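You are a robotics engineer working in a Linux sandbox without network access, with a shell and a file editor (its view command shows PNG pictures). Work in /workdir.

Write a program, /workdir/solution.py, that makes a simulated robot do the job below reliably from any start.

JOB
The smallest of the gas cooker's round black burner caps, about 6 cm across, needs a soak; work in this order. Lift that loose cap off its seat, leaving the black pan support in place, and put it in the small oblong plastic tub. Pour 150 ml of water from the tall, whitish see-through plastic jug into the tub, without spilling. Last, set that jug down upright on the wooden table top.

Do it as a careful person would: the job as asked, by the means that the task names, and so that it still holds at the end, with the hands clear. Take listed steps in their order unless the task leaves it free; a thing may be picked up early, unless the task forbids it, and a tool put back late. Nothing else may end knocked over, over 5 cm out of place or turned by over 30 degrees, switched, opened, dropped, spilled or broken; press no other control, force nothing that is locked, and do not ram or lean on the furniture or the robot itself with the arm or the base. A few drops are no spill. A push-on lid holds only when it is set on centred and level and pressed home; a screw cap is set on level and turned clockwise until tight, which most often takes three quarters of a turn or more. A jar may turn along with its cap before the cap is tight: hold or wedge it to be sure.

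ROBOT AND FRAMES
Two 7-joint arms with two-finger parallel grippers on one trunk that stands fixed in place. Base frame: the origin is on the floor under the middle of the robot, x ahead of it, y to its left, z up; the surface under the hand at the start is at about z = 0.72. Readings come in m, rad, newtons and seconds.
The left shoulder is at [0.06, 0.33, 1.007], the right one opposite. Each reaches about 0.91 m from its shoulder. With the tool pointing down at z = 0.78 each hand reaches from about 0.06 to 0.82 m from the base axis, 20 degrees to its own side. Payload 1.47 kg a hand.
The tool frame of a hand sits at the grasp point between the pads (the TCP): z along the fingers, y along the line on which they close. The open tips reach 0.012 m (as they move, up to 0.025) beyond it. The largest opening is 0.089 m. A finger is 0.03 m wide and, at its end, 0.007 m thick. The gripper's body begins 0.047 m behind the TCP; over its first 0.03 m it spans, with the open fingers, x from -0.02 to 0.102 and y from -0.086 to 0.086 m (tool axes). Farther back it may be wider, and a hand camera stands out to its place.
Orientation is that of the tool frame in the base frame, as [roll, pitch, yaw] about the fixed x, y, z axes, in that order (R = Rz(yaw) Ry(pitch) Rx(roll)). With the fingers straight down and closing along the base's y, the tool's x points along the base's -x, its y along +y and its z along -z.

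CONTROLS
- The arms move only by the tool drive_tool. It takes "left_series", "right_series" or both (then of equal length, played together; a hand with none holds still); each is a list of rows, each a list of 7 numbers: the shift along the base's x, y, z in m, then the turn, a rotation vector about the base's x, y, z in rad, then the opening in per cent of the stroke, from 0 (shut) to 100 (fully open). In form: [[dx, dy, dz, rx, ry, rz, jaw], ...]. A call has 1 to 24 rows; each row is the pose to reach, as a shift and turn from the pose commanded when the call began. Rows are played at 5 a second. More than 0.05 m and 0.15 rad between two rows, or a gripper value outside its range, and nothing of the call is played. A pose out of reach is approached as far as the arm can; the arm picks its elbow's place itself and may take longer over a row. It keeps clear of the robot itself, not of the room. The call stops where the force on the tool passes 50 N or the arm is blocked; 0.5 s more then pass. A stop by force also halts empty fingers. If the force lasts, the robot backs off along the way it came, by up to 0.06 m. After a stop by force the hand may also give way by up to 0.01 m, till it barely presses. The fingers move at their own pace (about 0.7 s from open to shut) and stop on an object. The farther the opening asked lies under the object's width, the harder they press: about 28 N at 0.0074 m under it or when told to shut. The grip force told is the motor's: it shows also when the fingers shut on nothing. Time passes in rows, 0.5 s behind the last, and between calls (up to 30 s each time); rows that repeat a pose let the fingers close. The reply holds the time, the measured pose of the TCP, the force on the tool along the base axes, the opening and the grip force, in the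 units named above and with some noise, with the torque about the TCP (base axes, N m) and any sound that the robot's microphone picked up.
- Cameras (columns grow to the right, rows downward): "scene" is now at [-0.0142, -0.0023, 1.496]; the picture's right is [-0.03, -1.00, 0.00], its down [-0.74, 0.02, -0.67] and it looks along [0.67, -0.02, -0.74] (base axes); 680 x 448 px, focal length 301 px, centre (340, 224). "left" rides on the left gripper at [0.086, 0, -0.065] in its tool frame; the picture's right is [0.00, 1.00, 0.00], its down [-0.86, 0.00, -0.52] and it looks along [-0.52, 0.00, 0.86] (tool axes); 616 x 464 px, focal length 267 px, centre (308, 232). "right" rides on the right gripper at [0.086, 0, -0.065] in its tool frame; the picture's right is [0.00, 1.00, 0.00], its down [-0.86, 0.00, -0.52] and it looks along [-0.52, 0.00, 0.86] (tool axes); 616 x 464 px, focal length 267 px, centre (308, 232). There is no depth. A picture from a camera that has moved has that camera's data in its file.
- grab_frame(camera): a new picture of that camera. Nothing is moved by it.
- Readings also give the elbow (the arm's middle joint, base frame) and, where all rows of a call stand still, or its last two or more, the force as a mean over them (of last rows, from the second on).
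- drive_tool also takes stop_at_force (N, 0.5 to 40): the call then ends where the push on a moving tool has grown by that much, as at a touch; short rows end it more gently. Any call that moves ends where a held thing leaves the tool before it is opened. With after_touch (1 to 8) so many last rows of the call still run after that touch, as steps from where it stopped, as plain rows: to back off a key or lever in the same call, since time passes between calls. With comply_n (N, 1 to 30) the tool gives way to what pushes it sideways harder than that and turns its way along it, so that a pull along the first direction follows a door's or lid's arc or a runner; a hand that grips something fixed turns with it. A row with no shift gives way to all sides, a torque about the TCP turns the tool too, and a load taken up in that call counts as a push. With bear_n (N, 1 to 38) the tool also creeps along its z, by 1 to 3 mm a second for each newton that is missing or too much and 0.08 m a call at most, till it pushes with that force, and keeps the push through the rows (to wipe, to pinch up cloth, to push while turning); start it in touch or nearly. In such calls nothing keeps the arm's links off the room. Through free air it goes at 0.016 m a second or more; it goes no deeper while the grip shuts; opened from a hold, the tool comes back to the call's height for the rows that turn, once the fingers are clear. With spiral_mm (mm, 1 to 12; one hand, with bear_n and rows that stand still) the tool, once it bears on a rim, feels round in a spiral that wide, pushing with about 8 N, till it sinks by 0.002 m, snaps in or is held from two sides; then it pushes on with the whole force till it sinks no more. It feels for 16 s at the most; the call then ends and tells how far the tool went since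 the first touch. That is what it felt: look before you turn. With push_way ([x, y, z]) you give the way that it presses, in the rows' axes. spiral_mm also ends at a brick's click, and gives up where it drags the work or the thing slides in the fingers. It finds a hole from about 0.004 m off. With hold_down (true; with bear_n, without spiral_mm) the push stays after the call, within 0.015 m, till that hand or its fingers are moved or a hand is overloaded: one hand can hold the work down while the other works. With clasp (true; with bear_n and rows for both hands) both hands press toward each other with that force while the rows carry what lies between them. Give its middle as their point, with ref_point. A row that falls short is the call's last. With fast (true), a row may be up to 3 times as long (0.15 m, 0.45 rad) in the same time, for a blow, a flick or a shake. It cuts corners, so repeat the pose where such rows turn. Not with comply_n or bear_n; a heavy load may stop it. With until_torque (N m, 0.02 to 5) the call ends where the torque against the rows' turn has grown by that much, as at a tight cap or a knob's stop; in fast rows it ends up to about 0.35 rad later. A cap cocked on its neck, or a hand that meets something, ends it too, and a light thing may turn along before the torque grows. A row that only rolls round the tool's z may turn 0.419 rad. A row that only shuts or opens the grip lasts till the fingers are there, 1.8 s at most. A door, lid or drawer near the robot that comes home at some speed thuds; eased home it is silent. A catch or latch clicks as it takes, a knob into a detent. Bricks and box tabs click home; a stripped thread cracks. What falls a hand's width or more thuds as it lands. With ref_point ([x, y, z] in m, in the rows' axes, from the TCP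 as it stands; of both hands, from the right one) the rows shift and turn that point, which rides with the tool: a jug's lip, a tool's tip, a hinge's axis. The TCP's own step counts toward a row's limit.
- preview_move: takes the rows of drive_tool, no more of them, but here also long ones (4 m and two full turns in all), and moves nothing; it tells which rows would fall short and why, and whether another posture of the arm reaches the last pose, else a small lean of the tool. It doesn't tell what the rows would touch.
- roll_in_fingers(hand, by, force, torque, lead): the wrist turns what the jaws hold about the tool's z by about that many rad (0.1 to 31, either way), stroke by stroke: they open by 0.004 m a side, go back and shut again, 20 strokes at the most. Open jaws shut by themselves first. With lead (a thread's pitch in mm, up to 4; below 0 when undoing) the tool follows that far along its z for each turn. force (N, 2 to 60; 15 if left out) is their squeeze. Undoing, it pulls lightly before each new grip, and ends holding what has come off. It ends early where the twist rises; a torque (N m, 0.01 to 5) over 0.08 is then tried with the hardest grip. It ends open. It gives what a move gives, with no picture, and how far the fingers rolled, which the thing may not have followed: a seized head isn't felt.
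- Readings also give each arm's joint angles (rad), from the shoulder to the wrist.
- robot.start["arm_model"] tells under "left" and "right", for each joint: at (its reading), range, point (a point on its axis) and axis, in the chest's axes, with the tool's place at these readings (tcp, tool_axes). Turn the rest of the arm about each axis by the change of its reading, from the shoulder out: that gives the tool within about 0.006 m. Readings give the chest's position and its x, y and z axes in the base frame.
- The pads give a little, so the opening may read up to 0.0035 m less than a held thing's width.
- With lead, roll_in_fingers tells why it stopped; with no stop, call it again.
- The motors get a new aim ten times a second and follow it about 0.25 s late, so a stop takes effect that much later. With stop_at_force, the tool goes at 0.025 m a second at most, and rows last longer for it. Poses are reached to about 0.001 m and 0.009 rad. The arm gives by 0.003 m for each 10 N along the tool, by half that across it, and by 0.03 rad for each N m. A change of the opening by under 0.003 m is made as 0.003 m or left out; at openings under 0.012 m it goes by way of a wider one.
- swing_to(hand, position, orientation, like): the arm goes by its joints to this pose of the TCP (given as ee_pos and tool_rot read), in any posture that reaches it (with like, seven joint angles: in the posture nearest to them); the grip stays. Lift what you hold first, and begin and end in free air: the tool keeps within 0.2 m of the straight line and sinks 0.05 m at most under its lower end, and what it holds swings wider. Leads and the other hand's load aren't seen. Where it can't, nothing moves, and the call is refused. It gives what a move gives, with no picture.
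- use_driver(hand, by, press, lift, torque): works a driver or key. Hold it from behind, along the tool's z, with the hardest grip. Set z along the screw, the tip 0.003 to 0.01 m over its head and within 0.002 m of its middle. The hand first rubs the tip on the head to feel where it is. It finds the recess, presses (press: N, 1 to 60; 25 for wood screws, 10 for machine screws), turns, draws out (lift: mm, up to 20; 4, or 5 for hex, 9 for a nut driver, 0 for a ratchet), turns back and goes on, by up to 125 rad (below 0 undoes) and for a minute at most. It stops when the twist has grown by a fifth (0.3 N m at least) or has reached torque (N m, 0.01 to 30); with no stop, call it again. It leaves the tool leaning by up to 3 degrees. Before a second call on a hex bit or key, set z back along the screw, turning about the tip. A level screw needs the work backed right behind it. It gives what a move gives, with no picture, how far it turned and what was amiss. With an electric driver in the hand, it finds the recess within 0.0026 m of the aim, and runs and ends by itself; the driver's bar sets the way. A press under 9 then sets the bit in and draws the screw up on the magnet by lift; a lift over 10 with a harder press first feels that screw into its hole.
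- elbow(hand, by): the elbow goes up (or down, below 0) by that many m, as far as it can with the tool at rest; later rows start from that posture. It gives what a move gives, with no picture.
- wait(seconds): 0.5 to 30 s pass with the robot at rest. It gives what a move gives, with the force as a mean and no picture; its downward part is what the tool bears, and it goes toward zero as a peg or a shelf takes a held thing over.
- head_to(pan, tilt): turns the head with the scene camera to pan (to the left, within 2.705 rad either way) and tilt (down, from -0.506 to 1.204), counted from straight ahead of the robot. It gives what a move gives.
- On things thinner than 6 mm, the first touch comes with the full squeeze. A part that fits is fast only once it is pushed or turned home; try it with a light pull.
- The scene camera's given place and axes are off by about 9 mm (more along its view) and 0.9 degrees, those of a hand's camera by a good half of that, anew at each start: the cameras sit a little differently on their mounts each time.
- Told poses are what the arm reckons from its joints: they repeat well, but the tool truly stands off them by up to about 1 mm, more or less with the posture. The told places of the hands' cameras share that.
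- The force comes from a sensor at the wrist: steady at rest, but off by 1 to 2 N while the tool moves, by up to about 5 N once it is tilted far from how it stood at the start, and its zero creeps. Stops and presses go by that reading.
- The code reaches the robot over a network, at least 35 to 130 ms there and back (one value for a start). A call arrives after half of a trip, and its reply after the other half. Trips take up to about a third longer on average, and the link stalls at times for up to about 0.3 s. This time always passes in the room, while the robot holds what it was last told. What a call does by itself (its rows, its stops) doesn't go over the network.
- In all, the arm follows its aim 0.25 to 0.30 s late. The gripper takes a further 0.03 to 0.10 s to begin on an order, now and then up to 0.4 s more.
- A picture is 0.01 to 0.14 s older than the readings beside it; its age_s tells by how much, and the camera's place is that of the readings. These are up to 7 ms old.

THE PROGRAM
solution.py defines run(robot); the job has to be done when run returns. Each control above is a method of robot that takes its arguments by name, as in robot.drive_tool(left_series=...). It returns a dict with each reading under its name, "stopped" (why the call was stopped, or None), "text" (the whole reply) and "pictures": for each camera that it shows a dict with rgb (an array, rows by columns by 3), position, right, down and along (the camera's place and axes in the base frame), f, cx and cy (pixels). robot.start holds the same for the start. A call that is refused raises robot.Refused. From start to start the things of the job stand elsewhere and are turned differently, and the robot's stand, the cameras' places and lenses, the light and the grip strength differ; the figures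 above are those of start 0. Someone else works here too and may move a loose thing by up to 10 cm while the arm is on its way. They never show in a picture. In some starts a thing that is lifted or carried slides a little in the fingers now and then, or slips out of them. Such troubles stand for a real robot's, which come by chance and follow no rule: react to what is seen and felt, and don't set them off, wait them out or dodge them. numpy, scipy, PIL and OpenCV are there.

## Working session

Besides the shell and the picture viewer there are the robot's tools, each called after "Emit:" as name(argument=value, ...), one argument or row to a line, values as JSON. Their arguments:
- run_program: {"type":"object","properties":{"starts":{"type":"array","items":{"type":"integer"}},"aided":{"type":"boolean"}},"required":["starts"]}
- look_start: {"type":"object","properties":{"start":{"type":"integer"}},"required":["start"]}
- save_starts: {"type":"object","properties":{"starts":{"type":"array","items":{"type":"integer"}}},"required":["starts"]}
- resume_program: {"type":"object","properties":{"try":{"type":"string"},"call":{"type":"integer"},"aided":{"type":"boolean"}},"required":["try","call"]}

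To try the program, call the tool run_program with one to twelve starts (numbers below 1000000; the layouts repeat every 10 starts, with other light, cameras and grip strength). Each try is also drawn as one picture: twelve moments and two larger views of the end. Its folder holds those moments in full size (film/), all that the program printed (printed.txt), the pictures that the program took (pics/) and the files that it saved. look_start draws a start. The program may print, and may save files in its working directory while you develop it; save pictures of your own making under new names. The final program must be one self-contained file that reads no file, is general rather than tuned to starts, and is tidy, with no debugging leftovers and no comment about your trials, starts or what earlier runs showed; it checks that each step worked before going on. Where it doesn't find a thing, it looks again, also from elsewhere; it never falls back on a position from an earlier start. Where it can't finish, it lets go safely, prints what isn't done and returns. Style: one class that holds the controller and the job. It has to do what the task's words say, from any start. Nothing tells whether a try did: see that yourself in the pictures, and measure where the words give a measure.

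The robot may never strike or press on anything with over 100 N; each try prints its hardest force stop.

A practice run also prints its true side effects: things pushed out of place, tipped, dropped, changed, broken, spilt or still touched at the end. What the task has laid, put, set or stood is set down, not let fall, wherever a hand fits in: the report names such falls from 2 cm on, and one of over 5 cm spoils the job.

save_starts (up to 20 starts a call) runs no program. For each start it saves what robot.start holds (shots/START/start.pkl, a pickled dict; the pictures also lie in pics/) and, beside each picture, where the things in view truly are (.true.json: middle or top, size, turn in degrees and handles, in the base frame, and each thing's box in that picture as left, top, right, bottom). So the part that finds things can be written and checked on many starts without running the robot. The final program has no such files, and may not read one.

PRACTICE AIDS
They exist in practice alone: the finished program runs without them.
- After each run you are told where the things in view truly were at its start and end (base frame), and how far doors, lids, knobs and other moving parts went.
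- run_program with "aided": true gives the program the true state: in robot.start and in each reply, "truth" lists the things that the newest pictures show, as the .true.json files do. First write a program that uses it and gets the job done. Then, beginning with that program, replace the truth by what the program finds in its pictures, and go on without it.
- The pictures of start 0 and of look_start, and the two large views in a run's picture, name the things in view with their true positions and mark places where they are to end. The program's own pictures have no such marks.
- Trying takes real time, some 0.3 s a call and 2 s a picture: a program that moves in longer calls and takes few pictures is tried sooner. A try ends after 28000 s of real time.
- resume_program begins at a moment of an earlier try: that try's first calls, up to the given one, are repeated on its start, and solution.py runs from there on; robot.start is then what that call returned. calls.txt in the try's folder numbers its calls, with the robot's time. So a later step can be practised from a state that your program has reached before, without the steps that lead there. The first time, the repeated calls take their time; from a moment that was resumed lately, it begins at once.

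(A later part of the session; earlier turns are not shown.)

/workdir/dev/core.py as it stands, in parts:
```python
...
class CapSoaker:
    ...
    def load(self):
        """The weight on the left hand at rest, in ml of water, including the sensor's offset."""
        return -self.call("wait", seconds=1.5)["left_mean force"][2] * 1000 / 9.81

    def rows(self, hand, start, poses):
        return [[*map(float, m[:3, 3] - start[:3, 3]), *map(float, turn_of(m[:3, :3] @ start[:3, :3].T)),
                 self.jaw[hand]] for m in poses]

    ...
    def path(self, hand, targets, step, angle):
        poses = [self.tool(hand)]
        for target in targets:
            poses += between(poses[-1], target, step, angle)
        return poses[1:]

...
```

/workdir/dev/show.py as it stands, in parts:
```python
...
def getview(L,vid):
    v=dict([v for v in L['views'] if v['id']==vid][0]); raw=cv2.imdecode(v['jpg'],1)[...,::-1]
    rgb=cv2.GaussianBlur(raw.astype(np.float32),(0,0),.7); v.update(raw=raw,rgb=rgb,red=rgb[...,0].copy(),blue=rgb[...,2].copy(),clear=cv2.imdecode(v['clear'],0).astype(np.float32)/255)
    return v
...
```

Emit:
run_program(
  starts=[60,63,67,69,71,72,75,76],
  aided=true,
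)

```text
start 60: the program ran to its end; ended at 234 s after 165 calls; force stops 0; side effects: burner cap front right is still touched; jug is still touched; picture: runs/021_start60/film.png
truly, at the start (base frame, m): small burner cap middle [0.701, -0.112, 0.83], turned 180.0 degrees; clear plastic tub middle [0.382, 0.004, 0.741], turned 163.0 degrees; plastic jug middle [0.62, 0.027, 0.937], turned -4.0 degrees; front right ring knob middle [0.567, -0.16, 0.767], turned to 0.0 degrees (shut 0.0, open 160.0); back right ring knob middle [0.567, -0.05, 0.767], turned to 0.0 degrees (shut 0.0, open 160.0); back left ring knob middle [0.567, 0.085, 0.767], turned to 0.0 degrees (shut 0.0, open 160.0); front left ring knob middle [0.567, 0.195, 0.767], turned to 0.0 degrees (shut 0.0, open 160.0)
truly, at the end (base frame, m): small burner cap middle [0.465, 0.011, 0.777], turned -109.0 degrees; clear plastic tub middle [0.347, -0.009, 0.741], turned -174.0 degrees; plastic jug middle [0.458, 0.501, 0.976], turned 12.0 degrees; back right ring knob middle [0.567, -0.05, 0.767], turned to 0.0 degrees (shut 0.0, open 160.0); back left ring knob middle [0.567, 0.085, 0.767], turned to 0.0 degrees (shut 0.0, open 160.0); front right ring knob middle [0.567, -0.16, 0.767], turned to 0.0 degrees (shut 0.0, open 160.0); front left ring knob middle [0.567, 0.195, 0.767], turned to 0.0 degrees (shut 0.0, open 160.0); large burner cap middle [0.708, 0.151, 0.83], turned 180.0 degrees; milk jug middle [0.565, 0.635, 0.77], turned -80.0 degrees; pan support middle [0.841, -0.106, 0.828], turned 180.0 degrees; bowl of boiled managu middle [0.655, 0.45, 0.76], turned 180.0 degrees; pan support middle [0.841, 0.155, 0.828], turned 180.0 degrees; right table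 drawer middle [0.434, 0.48, 0.616], slid to -0.0 (shut 0.0, open 0.32); salt dish middle [0.685, 0.63, 0.743], turned 180.0 degrees
truly, parts that move: front right ring knob turns from 0 (shut) to 160 (open) degrees: 0 at the start, 0 to 0 on the way, 0 at the end; back right ring knob turns from 0 (shut) to 160 (open) degrees: 0 at the start, 0 to 0 on the way, 0 at the end; back left ring knob turns from 0 (shut) to 160 (open) degrees: 0 at the start, 0 to 0 on the way, 0 at the end; front left ring knob turns from 0 (shut) to 160 (open) degrees: 0 at the start, 0 to 0 on the way, 0 at the end; right table drawer slides from 0 (shut) to 320 (open) mm: -0 at the start, -0 to -0 on the way, -0 at the end
[  48.4] END dropped way [0.012 0.004 0.008] tub 0.288 tilt 0
[  92.5] END dropped tub [-0.328  0.128 -0.097] tub -0.047 tilt 0
[ 139.5] END dropped rim [-0.272  0.164 -0.1  ] tub -0.024 tilt 1
Trouble in regain: the hand camera does not show the cap
[ 207.4] < take_jug  END volume 380.55555555555554 opening 0.0157
[ 234.0] END real 378 s cpu 9 mem 169

start 63: the program ran to its end; ended at 199 s after 134 calls; force stops 0; side effects: food tub was pushed out of place; burner cap front right is still touched; jug is still touched; picture: runs/021_start63/film.png
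truly, at the start (base frame, m): small burner cap middle [0.701, -0.062, 0.83], turned 180.0 degrees; clear plastic tub middle [0.366, 0.089, 0.741], turned -56.0 degrees; plastic jug middle [0.62, 0.077, 0.937], turned -4.0 degrees; oven mitt middle [0.655, -0.627, 0.954]; front left ring knob middle [0.567, 0.245, 0.767], turned to 0.0 degrees (shut 0.0, open 160.0); back left ring knob middle [0.567, 0.135, 0.767], turned to 0.0 degrees (shut 0.0, open 160.0); purple basin middle [0.724, -0.803, 0.993], turned 180.0 degrees
truly, at the end (base frame, m): small burner cap middle [0.392, 0.043, 0.778], turned -44.0 degrees; clear plastic tub middle [0.336, 0.131, 0.741], turned -55.0 degrees; plastic jug middle [0.458, 0.499, 0.977], turned 11.0 degrees; back right ring knob middle [0.567, 0.0, 0.767], turned to 0.0 degrees (shut 0.0, open 160.0); back left ring knob middle [0.567, 0.135, 0.767], turned to 0.0 degrees (shut 0.0, open 160.0); front left ring knob middle [0.567, 0.245, 0.767], turned to 0.0 degrees (shut 0.0, open 160.0); large burner cap middle [0.708, 0.201, 0.83], turned 180.0 degrees; milk jug middle [0.565, 0.685, 0.77], turned -80.0 degrees; bowl of boiled managu middle [0.655, 0.5, 0.76], turned 180.0 degrees; right table drawer middle [0.434, 0.53, 0.616], slid to -0.0 (shut 0.0, open 0.32)
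truly, parts that move: front left ring knob turns from 0 (shut) to 160 (open) degrees: 0 at the start, 0 to 0 on the way, 0 at the end; back left ring knob turns from 0 (shut) to 160 (open) degrees: 0 at the start, 0 to 0 on the way, 0 at the end; right table drawer slides from 0 (shut) to 320 (open) mm: -0 at the start, -0 to -0 on the way, -0 at the end; front right ring knob turns from 0 (shut) to 160 (open) degrees: 0 at the start, 0 to 0 on the way, 0 at the end; back right ring knob turns from 0 (shut) to 160 (open) degrees: 0 at the start, 0 to 0 on the way, 0 at the end
[  50.1] END dropped way [-0.066  0.048 -0.015] tub 0.172 tilt 0
[  82.5] < take_jug  END volume 334.6839959225281 opening 0.0156
[ 129.1] END dropped tub [-0.326  0.15  -0.097] tub -0.057 tilt 0
[ 165.5] END dropped rim [-0.309  0.106 -0.101] tub -0.011 tilt 0
[ 199.0] END real 333 s cpu 8 mem 158

start 67: the program ran to its end; ended at 274 s after 196 calls; force stops 0; side effects: food tub was pushed out of place; jug is still touched; picture: runs/021_start67/film.png
truly, at the start (base frame, m): small burner cap middle [0.701, -0.112, 0.83], turned 180.0 degrees; clear plastic tub middle [0.477, 0.024, 0.741], turned -122.0 degrees; plastic jug middle [0.62, 0.027, 0.937], turned -4.0 degrees; front left ring knob middle [0.567, 0.195, 0.767], turned to 0.0 degrees (shut 0.0, open 160.0); oven mitt middle [0.655, -0.677, 0.954]; back left ring knob middle [0.567, 0.085, 0.767], turned to 0.0 degrees (shut 0.0, open 160.0); large burner cap middle [0.708, 0.151, 0.83], turned 180.0 degrees; back right ring knob middle [0.567, -0.05, 0.767], turned to 0.0 degrees (shut 0.0, open 160.0)
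truly, at the end (base frame, m): small burner cap middle [0.688, -0.109, 0.834], turned 152.0 degrees; clear plastic tub middle [0.601, -0.178, 0.855], turned 64.0 degrees; plastic jug middle [0.458, 0.5, 0.976], turned 11.0 degrees; milk jug middle [0.565, 0.635, 0.77], turned -80.0 degrees; front right ring knob middle [0.567, -0.16, 0.767], turned to 0.0 degrees (shut 0.0, open 160.0); bowl of boiled managu middle [0.655, 0.45, 0.76], turned 180.0 degrees; right table drawer middle [0.434, 0.48, 0.616], slid to -0.0 (shut 0.0, open 0.32); oven mitt middle [0.655, -0.677, 0.954]; front left ring knob middle [0.567, 0.195, 0.767], turned to 0.0 degrees (shut 0.0, open 160.0); salt dish middle [0.685, 0.63, 0.743], turned 180.0 degrees
truly, parts that move: front left ring knob turns from 0 (shut) to 160 (open) degrees: 0 at the start, 0 to 0 on the way, 0 at the end; back left ring knob turns from 0 (shut) to 160 (open) degrees: 0 at the start, 0 to 0 on the way, 0 at the end; back right ring knob turns from 0 (shut) to 160 (open) degrees: 0 at the start, 0 to 0 on the way, 0 at the end; right table drawer slides from 0 (shut) to 320 (open) mm: -0 at the start, -0 to -0 on the way, -0 at the end; front right ring knob turns from 0 (shut) to 160 (open) degrees: 0 at the start, 0 to 0 on the way, 0 at the end
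[  50.4] END dropped way [-0.09   0.016  0.017] tub 0.089 tilt 20
Trouble in regain: the hand camera does not show the cap
[  96.0] < take_jug  END volume 415.21406727828753 opening 0.0156
[ 155.5] END dropped rim [-0.26   0.086 -0.075] tub -0.001 tilt 72
Trouble in regain: the hand camera does not show the cap
[ 240.6] END dropped seat [-0.013  0.004  0.008] tub 0.160 tilt 0
Trouble in regain: the scene camera does not show the tub
Trouble in regain: the scene camera does not show the tub
Trouble in regain: the scene camera does not show the tub
Trouble in regain: the scene camera does not show the tub
[ 273.8] END cycle 3 False None
[ 273.8] END real 448 s cpu 16 mem 192

start 69: the program ran to its end; ended at 107 s after 84 calls; force stops 0; side effects: burner cap front right on the floor; picture: runs/021_start69/film.png
truly, at the start (base frame, m): small burner cap middle [0.701, -0.112, 0.83], turned 180.0 degrees; clear plastic tub middle [0.493, 0.039, 0.741], turned 177.0 degrees; plastic jug middle [0.62, 0.027, 0.937], turned -4.0 degrees; front left ring knob middle [0.567, 0.195, 0.767], turned to 0.0 degrees (shut 0.0, open 160.0); back left ring knob middle [0.567, 0.085, 0.767], turned to 0.0 degrees (shut 0.0, open 160.0)
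truly, at the end (base frame, m): small burner cap middle [0.546, -0.644, 0.005], turned 149.0 degrees; clear plastic tub middle [0.493, 0.039, 0.741], turned 177.0 degrees; plastic jug middle [0.62, 0.027, 0.937], turned -4.0 degrees; milk jug middle [0.565, 0.635, 0.77], turned -80.0 degrees; front right ring knob middle [0.567, -0.16, 0.767], turned to 0.0 degrees (shut 0.0, open 160.0); bowl of boiled managu middle [0.655, 0.45, 0.76], turned 180.0 degrees; right table drawer middle [0.434, 0.48, 0.616], slid to -0.0 (shut 0.0, open 0.32); front left ring knob middle [0.567, 0.195, 0.767], turned to 0.0 degrees (shut 0.0, open 160.0); salt dish middle [0.685, 0.63, 0.743], turned 180.0 degrees
truly, parts that move: front left ring knob turns from 0 (shut) to 160 (open) degrees: 0 at the start, 0 to 0 on the way, 0 at the end; back left ring knob turns from 0 (shut) to 160 (open) degrees: 0 at the start, 0 to 0 on the way, 0 at the end; right table drawer slides from 0 (shut) to 320 (open) mm: -0 at the start, -0 to -0 on the way, -0 at the end; front right ring knob turns from 0 (shut) to 160 (open) degrees: 0 at the start, 0 to 0 on the way, 0 at the end; back right ring knob turns from 0 (shut) to 160 (open) degrees: 0 at the start, 0 to 1.5 on the way, 1.5 at the end
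[  50.5] END dropped way [-0.236 -0.268 -0.176] tub 0.328 tilt 64
Trouble in regain: the hand camera does not show the cap
Trouble in regain: the hand camera does not show the cap
Trouble in regain: the hand camera does not show the cap
Trouble in regain: the hand camera does not show the cap
[ 106.8] END cycle 1 False None
[ 106.8] END real 168 s cpu 6 mem 164

start 71: the program ran to its end; ended at 656 s after 435 calls; force stops 0; side effects: food tub was pushed out of place; burner cap front right was dropped, not set down; small burner cap was let fall 5 cm into its place; picture: runs/021_start71/film.png
truly, at the start (base frame, m): small burner cap middle [0.701, -0.062, 0.83], turned 180.0 degrees; clear plastic tub middle [0.285, 0.04, 0.741], turned -142.0 degrees; plastic jug middle [0.62, 0.077, 0.937], turned -4.0 degrees; back left ring knob middle [0.567, 0.135, 0.767], turned to 0.0 degrees (shut 0.0, open 160.0); front left ring knob middle [0.567, 0.245, 0.767], turned to 0.0 degrees (shut 0.0, open 160.0); front right ring knob middle [0.567, -0.11, 0.767], turned to 0.0 degrees (shut 0.0, open 160.0)
truly, at the end (base frame, m): small burner cap middle [0.325, 0.073, 0.729], turned -133.0 degrees; clear plastic tub middle [0.307, 0.106, 0.741], turned -145.0 degrees; plastic jug middle [0.62, 0.077, 0.937], turned -4.0 degrees; back left ring knob middle [0.567, 0.135, 0.767], turned to 0.0 degrees (shut 0.0, open 160.0); back right ring knob middle [0.567, 0.0, 0.767], turned to 0.0 degrees (shut 0.0, open 160.0); front left ring knob middle [0.567, 0.245, 0.767], turned to 0.0 degrees (shut 0.0, open 160.0); front right ring knob middle [0.567, -0.11, 0.767], turned to 0.0 degrees (shut 0.0, open 160.0); milk jug middle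 [0.565, 0.685, 0.77], turned -80.0 degrees; bowl of boiled managu middle [0.655, 0.5, 0.76], turned 180.0 degrees; large burner cap middle [0.708, 0.201, 0.83], turned 180.0 degrees; right table drawer middle [0.434, 0.53, 0.616], slid to -0.0 (shut 0.0, open 0.32)
truly, parts that move: back left ring knob turns from 0 (shut) to 160 (open) degrees: 0 at the start, 0 to 0 on the way, 0 at the end; front left ring knob turns from 0 (shut) to 160 (open) degrees: 0 at the start, 0 to 0 on the way, 0 at the end; front right ring knob turns from 0 (shut) to 160 (open) degrees: 0 at the start, 0 to 0 on the way, 0 at the end; right table drawer slides from 0 (shut) to 320 (open) mm: -0 at the start, -0 to -0 on the way, -0 at the end; back right ring knob turns from 0 (shut) to 160 (open) degrees: 0 at the start, 0 to 0 on the way, 0 at the end
[  46.3] END dropped tub [-0.394  0.056 -0.096] tub -0.042 tilt 0
Trouble in regain: the fingers met something beside the cap
Trouble in regain: the fingers find no room round the cap
Trouble in regain: the hand camera does not show the cap
Trouble in regain: the fingers find no room round the cap
[ 656.3] END cycle 1 False None
[ 656.3] END real 718 s cpu 24 mem 174

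start 72: the program ran to its end; ended at 144 s after 243 calls; force stops 0; side effects: none; picture: runs/021_start72/film.png
truly, at the start (base frame, m): small burner cap middle [0.701, -0.012, 0.83], turned 180.0 degrees; clear plastic tub middle [0.447, 0.44, 0.741], turned -34.0 degrees; plastic jug middle [0.62, 0.127, 0.937], turned -4.0 degrees; oven mitt middle [0.656, -0.577, 0.954]; front left ring knob middle [0.567, 0.295, 0.767], turned to 0.0 degrees (shut 0.0, open 160.0); bowl of boiled managu middle [0.655, 0.55, 0.76], turned 180.0 degrees; back left ring knob middle [0.567, 0.185, 0.767], turned to 0.0 degrees (shut 0.0, open 160.0); large burner cap middle [0.708, 0.251, 0.83], turned -180.0 degrees
truly, at the end (base frame, m): small burner cap middle [0.701, -0.012, 0.83], turned 180.0 degrees; clear plastic tub middle [0.447, 0.44, 0.741], turned -34.0 degrees; plastic jug middle [0.62, 0.127, 0.937], turned -4.0 degrees; oven mitt middle [0.656, -0.577, 0.954]; front left ring knob middle [0.567, 0.295, 0.767], turned to 0.0 degrees (shut 0.0, open 160.0); bowl of boiled managu middle [0.655, 0.55, 0.76], turned 180.0 degrees; milk jug middle [0.565, 0.735, 0.77], turned -80.0 degrees; right table drawer middle [0.434, 0.58, 0.616], slid to -0.0 (shut 0.0, open 0.32); back left ring knob middle [0.567, 0.185, 0.767], turned to 0.0 degrees (shut 0.0, open 160.0)
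truly, parts that move: front left ring knob turns from 0 (shut) to 160 (open) degrees: 0 at the start, 0 to 0 on the way, 0 at the end; back left ring knob turns from 0 (shut) to 160 (open) degrees: 0 at the start, 0 to 0 on the way, 0 at the end; right table drawer slides from 0 (shut) to 320 (open) mm: -0 at the start, -0 to -0 on the way, -0 at the end; front right ring knob turns from 0 (shut) to 160 (open) degrees: 0 at the start, 0 to 0 on the way, 0 at the end
Trouble in survey: the scene camera does not show the jug
Trouble in survey: the scene camera does not show the jug
Trouble in survey: the scene camera does not show the jug
Trouble in survey: the scene camera does not show the jug
Trouble in survey: the scene camera does not show the jug
Trouble in survey: the scene camera does not show the jug
Trouble in survey: the scene camera does not show the jug
Trouble in survey: the scene camera does not show the jug
Trouble in survey: the scene camera does not show the jug
Trouble in survey: the scene camera does not show the jug
Trouble in survey: the scene camera does not show the jug
Trouble in survey: the scene camera does not show the jug
Trouble in survey: the scene camera does not show the jug
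Trouble in survey: the scene camera does not show the jug
Trouble in survey: the scene camera does not show the jug
Traceback (most recent call last):
  File "solution.py", line 1431, in run
    _main(me)
    ~~~~~^^^^
  File "solution.py", line 1454, in _main
    ok = me.attempt("regain", regain, tries=4)
  File "solution.py", line 409, in attempt
    step()
    ~~~~^^
  File "solution.py", line 1451, in regain
    me.cap = me.sight_cap(); me.take_cap()
             ~~~~~~~~~~~~^^
  File "solution.py", line 652, in sight_cap
    return self.sight(CAP, [at_height(self.jug, z) for z in (SEAT, self.tub[2, 3])], (0.25, 0.25))[1]
                            ~~~~~~~~~^^^^^^^^^^^^^
  File "solution.py", line 54, in at_height
    return raised(m, z - m[2, 3])
                         ~^^^^^^
TypeError: 'NoneType' object is not subscriptable

[ 143.7] END real 241 s cpu 24 mem 238

start 75: the program ran to its end; ended at 184 s after 138 calls; force stops 0; side effects: food tub was pushed out of place; burner cap front right is still touched; picture: runs/021_start75/film.png
truly, at the start (base frame, m): small burner cap middle [0.701, -0.062, 0.83], turned 180.0 degrees; clear plastic tub middle [0.273, -0.133, 0.741], turned -26.0 degrees; plastic jug middle [0.62, 0.077, 0.937], turned -4.0 degrees; oven mitt middle [0.656, -0.627, 0.954]; back left ring knob middle [0.567, 0.135, 0.767], turned to 0.0 degrees (shut 0.0, open 160.0); back right ring knob middle [0.567, 0.0, 0.767], turned to 0.0 degrees (shut 0.0, open 160.0); large burner cap middle [0.708, 0.201, 0.83], turned -180.0 degrees; front right ring knob middle [0.567, -0.11, 0.767], turned to 0.0 degrees (shut 0.0, open 160.0); front left ring knob middle [0.567, 0.245, 0.767], turned to 0.0 degrees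 (shut 0.0, open 160.0)
truly, at the end (base frame, m): small burner cap middle [0.308, -0.048, 0.778], turned -134.0 degrees; clear plastic tub middle [0.273, -0.205, 0.741], turned -16.0 degrees; plastic jug middle [0.62, 0.077, 0.937], turned -4.0 degrees; back right ring knob middle [0.567, 0.0, 0.767], turned to 0.0 degrees (shut 0.0, open 160.0); front right ring knob middle [0.567, -0.11, 0.767], turned to 0.0 degrees (shut 0.0, open 160.0); back left ring knob middle [0.567, 0.135, 0.767], turned to 0.0 degrees (shut 0.0, open 160.0); milk jug middle [0.565, 0.685, 0.77], turned -80.0 degrees; front left ring knob middle [0.567, 0.245, 0.767], turned to 0.0 degrees (shut 0.0, open 160.0); bowl of boiled managu middle [0.655, 0.5, 0.76], turned 180.0 degrees; right table drawer middle [0.434, 0.53, 0.616], slid to -0.0 (shut 0.0, open 0.32)
truly, parts that move: back left ring knob turns from 0 (shut) to 160 (open) degrees: 0 at the start, 0 to 0 on the way, 0 at the end; back right ring knob turns from 0 (shut) to 160 (open) degrees: 0 at the start, 0 to 0 on the way, 0 at the end; front right ring knob turns from 0 (shut) to 160 (open) degrees: 0 at the start, 0 to 0 on the way, 0 at the end; front left ring knob turns from 0 (shut) to 160 (open) degrees: 0 at the start, 0 to 0 on the way, 0 at the end; right table drawer slides from 0 (shut) to 320 (open) mm: -0 at the start, -0 to -0 on the way, -0 at the end
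[  43.1] END dropped front [-0.237  0.003 -0.102] tub 0.076 tilt 180
[  77.8] END dropped tub [-0.43  -0.053 -0.098] tub -0.050 tilt 180
[ 123.1] END dropped rim [-0.461 -0.011 -0.102] tub -0.003 tilt 180
[ 184.2] END real 247 s cpu 8 mem 162

start 76: the program ran to its end; ended at 362 s after 238 calls; force stops 0; side effects: none; picture: runs/021_start76/film.png
truly, at the start (base frame, m): small burner cap middle [0.751, -0.062, 0.83], turned 180.0 degrees; clear plastic tub middle [0.494, 0.083, 0.741], turned 45.0 degrees; plastic jug middle [0.67, 0.077, 0.937], turned -4.0 degrees; front left ring knob middle [0.617, 0.245, 0.767], turned to 0.0 degrees (shut 0.0, open 160.0)
truly, at the end (base frame, m): small burner cap middle [0.47, 0.175, 0.725], turned 125.0 degrees; clear plastic tub middle [0.512, 0.059, 0.741], turned 39.0 degrees; plastic jug middle [0.67, 0.075, 0.937], turned -5.0 degrees; back left ring knob middle [0.617, 0.135, 0.767], turned to 0.0 degrees (shut 0.0, open 160.0); front left ring knob middle [0.617, 0.245, 0.767], turned to 0.0 degrees (shut 0.0, open 160.0); back right ring knob middle [0.617, 0.0, 0.767], turned to 0.0 degrees (shut 0.0, open 160.0); large burner cap middle [0.758, 0.201, 0.83], turned 180.0 degrees; bowl of boiled managu middle [0.705, 0.5, 0.76], turned 180.0 degrees; right table drawer middle [0.484, 0.53, 0.616], slid to -0.0 (shut 0.0, open 0.32); milk jug middle [0.615, 0.685, 0.77], turned -80.0 degrees; pan support middle [0.891, 0.205, 0.828], turned 180.0 degrees
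truly, parts that move: front left ring knob turns from 0 (shut) to 160 (open) degrees: 0 at the start, 0 to 0 on the way, 0 at the end; right table drawer slides from 0 (shut) to 320 (open) mm: -0 at the start, -0 to -0 on the way, -0 at the end; front right ring knob turns from 0 (shut) to 160 (open) degrees: 0 at the start, 0 to 0 on the way, 0 at the end; back right ring knob turns from 0 (shut) to 160 (open) degrees: 0 at the start, 0 to 0 on the way, 0 at the end; back left ring knob turns from 0 (shut) to 160 (open) degrees: 0 at the start, 0 to 0 on the way, 0 at the end
[  57.8] < take_jug  END volume 385.6523955147808 opening 0.0156
[  73.2] END dropped rim [-0.226  0.288 -0.1  ] tub 0.069 tilt 180
Trouble in regain: the cap did not come up with the fingers
[ 143.4] END set-down weight 548.9 volume 385.7
[ 178.9] END dropped rim [-0.317  0.228 -0.073] tub 0.017 tilt 90
Trouble in regain: the hand camera does not show the cap
Trouble in regain: the hand camera does not show the cap
Trouble in regain: the hand camera does not show the cap
Trouble in regain: the fingers met something beside the cap
[ 362.3] END cycle 2 False None
[ 362.3] END real 502 s cpu 13 mem 174
```

```bash
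cd /workdir; head -40 runs/021_start72/dev.txt | cut -c1-200; python3 - <<'E'
import pickle
L=pickle.load(open('runs/021_start72/log.pkl','rb')); print([v['id'] for v in L['views']][:24])
E
```

```text
[   0.0] > survey call 0
[   1.1] > park call 1 left
[   8.8] < park  L[ 0.95 -1.14 -1.67  2.05  0.35  1.58 -1.7 ] R[ 1.13 -1.06 -0.7   2.13 -0.63  1.88 -2.62]
[   8.8]    mount left [-0.1  7.8  2.3] [ 3.1 -3.4  6.9] share 0.72
[   8.8] > park call 5 right
[  16.7] < park  L[ 0.95 -1.14 -1.67  2.05  0.35  1.58 -1.7 ] R[-0.3  -0.62  0.15  2.41  0.09  1.35  1.38]
[  16.7]    mount right [ 1.   5.1 15. ] [ 2.8 -1.3  5.1] share 0.88
[  18.7]    sight tub 12_scene (0.4815 0.4702 0.7204 y145.6 t0.0)
[  18.7]    search tub (0.4481 0.4335 0.7200 y145.6 t-0.0) score 0.36
[  18.7]    search tub (0.4481 0.4335 0.7200 y145.6 t-0.0) score 0.48
[  18.7]    fit tub ['13_left', '14_right'] (0.4486 0.4366 0.7198 y145.7 t0.0) share 0.83
[  18.7]    fit tub ['13_left', '14_right'] (0.4486 0.4366 0.7198 y145.7 t0.0) share 0.83
[  18.7]    fit tub ['13_left', '14_right'] (0.4713 0.4704 0.7198 y145.8 t0.0) share 0.41
[  25.0] ! survey RuntimeError('the scene camera does not show the jug') L[ 0.95 -1.14 -1.67  2.05  0.35  1.58 -1.7 ] R[-0.3  -0.62  0.15  2.41  0.09  1.35  1.38]
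[  25.0] > survey call 23
[  26.2] > park call 24 left
[  26.2] < park  L[ 0.95 -1.14 -1.67  2.05  0.35  1.58 -1.7 ] R[-0.3  -0.62  0.15  2.41  0.09  1.35  1.38]
[  26.2]    mount left [-0.1  7.9  2.3] [ 3.2 -3.6  6.9] share 0.71
[  26.2] > park call 25 right
[  26.2] < park  L[ 0.95 -1.14 -1.67  2.05  0.35  1.58 -1.7 ] R[-0.3  -0.62  0.15  2.41  0.09  1.35  1.38]
[  26.2]    mount right [ 1.   5.1 14.9] [ 3.1 -0.8  5.5] share 0.88
[  28.5]    sight tub 29_scene (0.4813 0.4701 0.7208 y145.7 t0.0)
[  28.5]    search tub (0.4480 0.4334 0.7200 y145.7 t-0.0) score 0.36
[  28.5]    search tub (0.4480 0.4301 0.7200 y145.7 t-0.0) score 0.44
[  28.5]    fit tub ['30_left', '31_right'] (0.4487 0.4368 0.7198 y145.7 t0.0) share 0.81
[  28.5]    fit tub ['30_left', '31_right'] (0.4487 0.4367 0.7199 y145.7 t0.0) share 0.81
[  28.5]    fit tub ['30_left', '31_right'] (0.4687 0.4668 0.7199 y145.9 t0.0) share 0.41
[  34.8] ! survey RuntimeError('the scene camera does not show the jug') L[ 0.95 -1.14 -1.67  2.05  0.35  1.58 -1.7 ] R[-0.3  -0.62  0.15  2.41  0.09  1.35  1.38]
[  34.8] > survey call 40
[  36.0] > park call 41 left
[  36.0] < park  L[ 0.95 -1.14 -1.67  2.05  0.35  1.58 -1.7 ] R[-0.3  -0.62  0.15  2.41  0.09  1.35  1.38]
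[  36.0]    mount left [-0.1  7.9  2.3] [ 3.1 -3.1  6.9] share 0.71
[  36.0] > park call 42 right
[  36.0] < park  L[ 0.95 -1.14 -1.67  2.05  0.35  1.58 -1.7 ] R[-0.3  -0.62  0.15  2.41  0.09  1.35  1.38]
[  36.0]    mount right [ 1.   5.1 14.9] [ 3.  -0.9  5.6] share 0.88
[  36.0]    sight tub 44_scene (0.4929 0.4655 0.7151 y145.9 t0.0)
[  36.0]    search tub (0.4463 0.4355 0.7200 y145.9 t-0.0) score 0.35
[  36.0]    search tub (0.4463 0.4289 0.7200 y145.9 t-0.0) score 0.45
[  36.0]    fit tub ['45_left', '46_right'] (0.4486 0.4367 0.7198 y145.6 t0.0) share 0.82
[  36.0]    fit tub ['45_left', '46_right'] (0.4486 0.4367 0.7198 y145.6 t0.0) share 0.82
['0_left', '0_right', '5_left', '9_right', '10_scene', '12_scene', '13_left', '14_right', '16_scene', '17_scene', '19_scene', '21_scene', '23_scene', '25_left', '26_right', '27_scene', '29_scene', '30_left', '31_right', '33_scene', '34_scene', '36_scene', '38_scene', '40_scene']
```

```bash
cd /workdir; python3 dev/show.py dev/m.png 2 1 21s72:10,12,17,19,21,23; cat dev/show.py | head -50; python3 - <<'E'
import pickle
L=pickle.load(open('runs/021_start72/log.pkl','rb'))
for v in L['views'][:14]:
    if v['camera']=='scene': print(v['id'],v['f'],v['centre'],v['pose'][:3,3].round(3),v['pose'][:3,2].round(3))
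E
```

```text
# show.py out cols scale run:viewid[:crop] ... ; draws the fitted outlines on logged views
from dv import *; import core; from core import *
_C={}
def load(run):
    if run not in _C: _C[run]=pickle.load(open(glob.glob(f'/workdir/runs/{run}*/log.pkl')[0] if '/' not in run else run,'rb'))
    return _C[run]
def lg(run):
    a,b=run.split('s'); f=f'/workdir/runs/{int(a):03d}_start{b}/log.pkl'; return load(f)
def getview(L,vid):
    v=dict([v for v in L['views'] if v['id']==vid][0]); raw=cv2.imdecode(v['jpg'],1)[...,::-1]
    rgb=cv2.GaussianBlur(raw.astype(np.float32),(0,0),.7); v.update(raw=raw,rgb=rgb,red=rgb[...,0].copy(),blue=rgb[...,2].copy(),clear=cv2.imdecode(v['clear'],0).astype(np.float32)/255)
    return v
def toolof(st,h): return pose(st[h+'_ee_pos'],Rotation.from_euler('xyz',st[h+'_tool_rot']).as_matrix())
SH=dict(cap=CAP,tub=TUB,jug=JUG)
def overlay(L,vid,sc=1,crop=False):
    v=getview(L,vid); im=cv2.resize(np.ascontiguousarray(v['raw'][...,::-1]),None,fx=sc,fy=sc,interpolation=cv2.INTER_CUBIC if sc>1 else cv2.INTER_AREA)
    m=cv2.resize(v['clear'],im.shape[1::-1],interpolation=cv2.INTER_NEAREST).astype(np.uint8)
    cv2.drawContours(im,cv2.findContours(m,cv2.RETR_LIST,cv2.CHAIN_APPROX_NONE)[0],-1,(255,0,255),1)
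    for e in L['events']:
        if e[0]=='fit' and vid in e[2]:
            sh=SH.get(e[1]); vv=v
            if sh is None:
                h=v['camera']; sh=dict(parts=finger_boxes(min(v['state'][h+'_opening'],STROKE),FINGER)); vv=dict(v,pose=np.linalg.inv(toolof(v['state'],h))@v['pose'])
            p,n=outline(vv,sh,e[3][0],5/sc)
            for q in (project(vv,moved(e[3][0],p))+.5)*sc-.5:
                if abs(q).max()<5000: cv2.circle(im,tuple(int(x*8) for x in q),7,(0,255,0),-1,cv2.LINE_AA,3)
        if e[0]=='water' and vid==e[1] and e[3] is not None:
            jug=e[2]; lv=np.arange(.004,.17,.0001); l=np.interp(e[3],[water(tilt_of(jug),0,x) for x in lv],lv)
            a=np.linspace(0,2*np.pi,60); up=jug[2,:3]; z=l-(jug_radius(l)-.0043)*(up[0]*np.cos(a)+up[1]*np.sin(a))/up[2]; r=jug_radius(z)-.0043
            for q in (project(v,moved(jug,np.c_[r*np.cos(a),r*np.sin(a),z]))+.5)*sc-.5: cv2.circle(im,tuple(int(x*8) for x in q),7,(0,0,255),-1,cv2.LINE_AA,3)
    return im
if __name__=='__main__':
    out,cols,sc=sys.argv[1],int(sys.argv[2]),float(sys.argv[3]); ims=[];labs=[]
    for a in sys.argv[4:]:
        run,ids=a.split(':'); L=lg(run); al=[v['id'] for v in L['views']]
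        for k in ids.split(','):
            if '-' in k: lo,hi=map(int,k.split('-')); sel=[i for i in al if lo<=int(i.split('_')[0])<=hi]
            elif k in('left','right','scene'): sel=[i for i in al if i.endswith(k)]
            elif k=='water': sel=[e[1] for e in L['events'] if e[0]=='water']
            else: sel=[i for i in al if i.split('_')[0]==k]
            for i in sel: ims.append(overlay(L,i,sc)); labs.append(run+' '+i)
    sheet(out,ims,cols,labs)
10_scene 319.1 [339.5 223.5] [-0.02   0.008  1.489] [ 0.604  0.06  -0.794]
12_scene 319.1 [339.5 223.5] [-0.024  0.038  1.494] [ 0.594  0.286 -0.752]
16_scene 319.1 [339.5 223.5] [-0.063 -0.012  1.491] [ 0.603  0.061 -0.796]
17_scene 319.1 [339.5 223.5] [-0.063 -0.012  1.491] [ 0.603  0.061 -0.796]
19_scene 319.1 [339.5 223.5] [-0.057  0.004  1.494] [ 0.593  0.287 -0.752]
21_scene 319.1 [339.5 223.5] [-0.065 -0.026  1.494] [ 0.639 -0.162 -0.752]
23_scene 319.1 [339.5 223.5] [-0.062 -0.012  1.491] [ 0.604  0.06  -0.795]
```

View /workdir/dev/m.png

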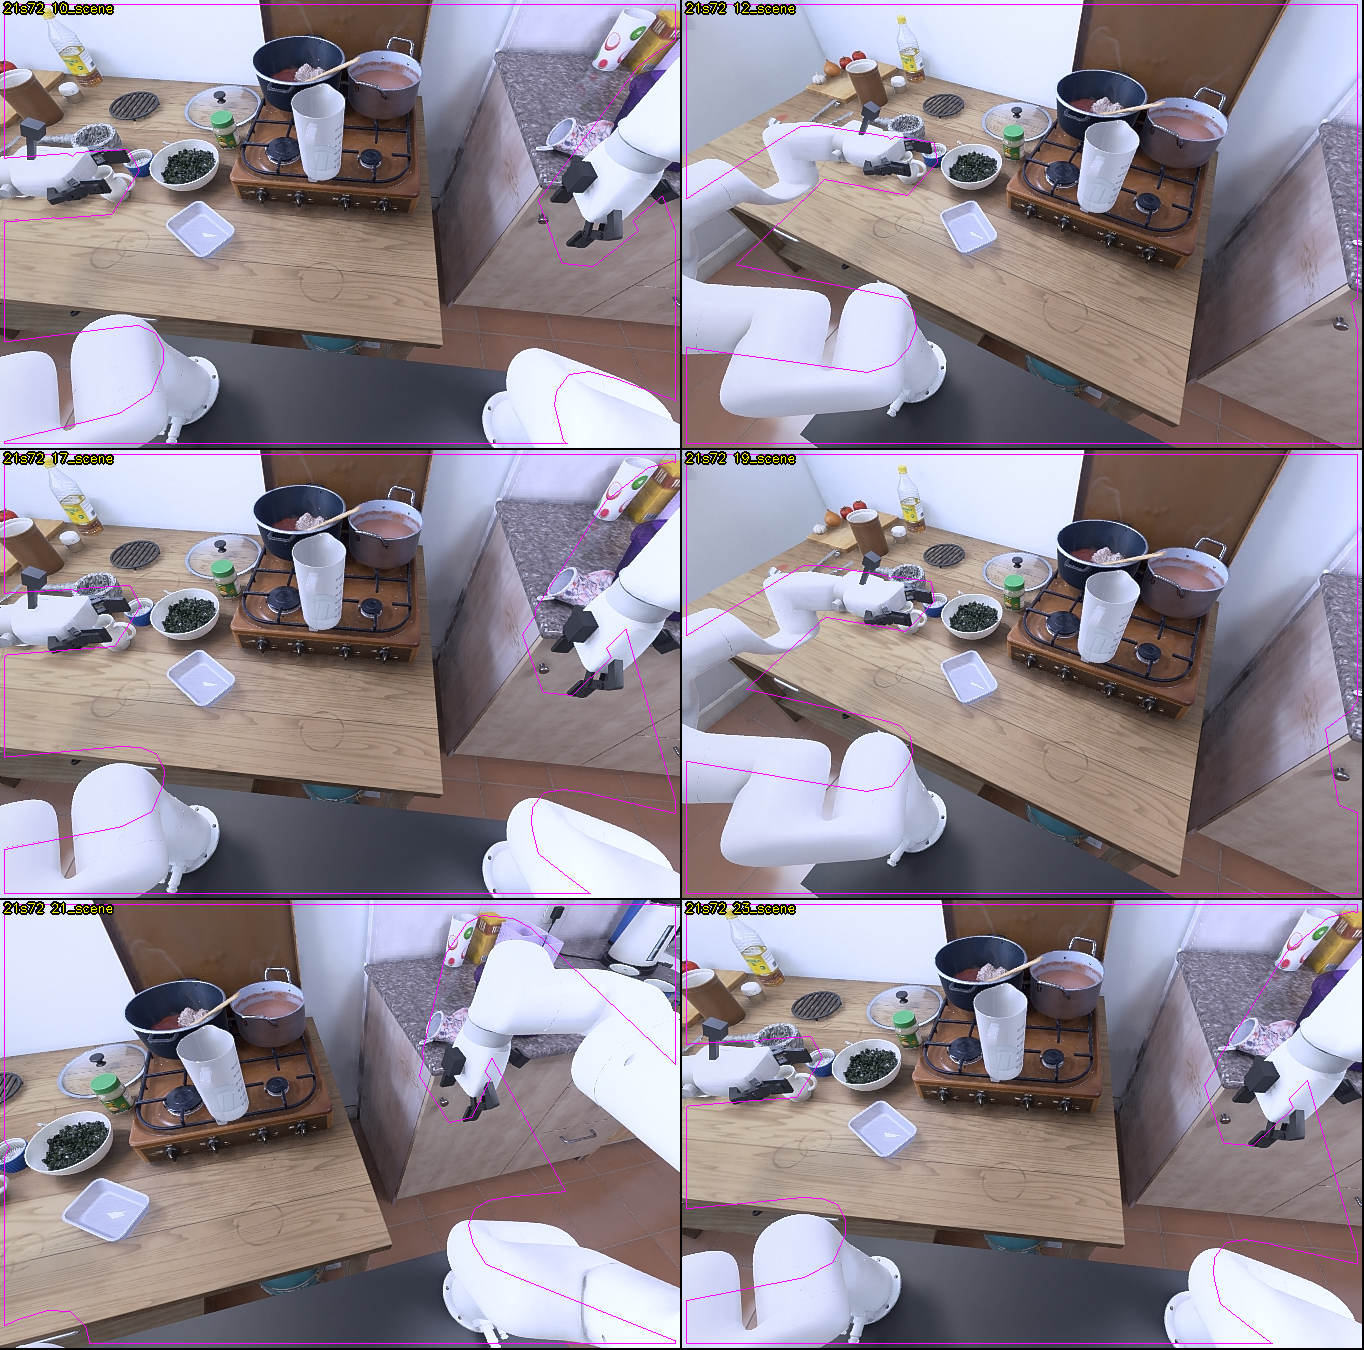

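```bash
cd /workdir; ls shots | wc -l; cat > dev/t_sight.py <<'E'
import sys; sys.path.insert(0,'/workdir/dev')
from show import *
import glob,core
seen=set(); rows=[]
for f in sorted(glob.glob('/workdir/runs/*/log.pkl'))[::-1]:
    st=f.split('start')[1].split('/')[0]
    if st in seen: continue
    try: L=pickle.load(open(f,'rb'))
    except Exception as e: continue
    vs=[v for v in L['views'] if v['camera']=='scene']
    if not vs or 'clear' not in vs[0] or vs[0]['clock']>30 or vs[0]['clock']<8: continue
    seen.add(st)
    v=getview(L,vs[0]['id'])
    T=dict(v['truth'])
    if 'clear plastic tub' not in T: continue
    rows.append((st,v))
pickle.dump([(st,{k:v[k] for k in('pose','f','centre','raw','clear','truth')}) for st,v in rows],open('dev/scenes.pkl','wb'))
print(len(rows),[r[0] for r in rows])
E
python3 dev/t_sight.py
```

```text
20
60 ['76', '75', '72', '71', '69', '67', '63', '60', '66', '64', '62', '61', '107', '106', '57', '56', '55', '54', '53', '52', '51', '50', '49', '47', '46', '45', '44', '42', '40', '39', '38', '32', '37', '36', '35', '34', '33', '31', '30', '28', '26', '25', '22', '21', '20', '18', '16', '15', '11', '10', '3', '2', '9', '8', '7', '6', '5', '4', '1', '0']
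```

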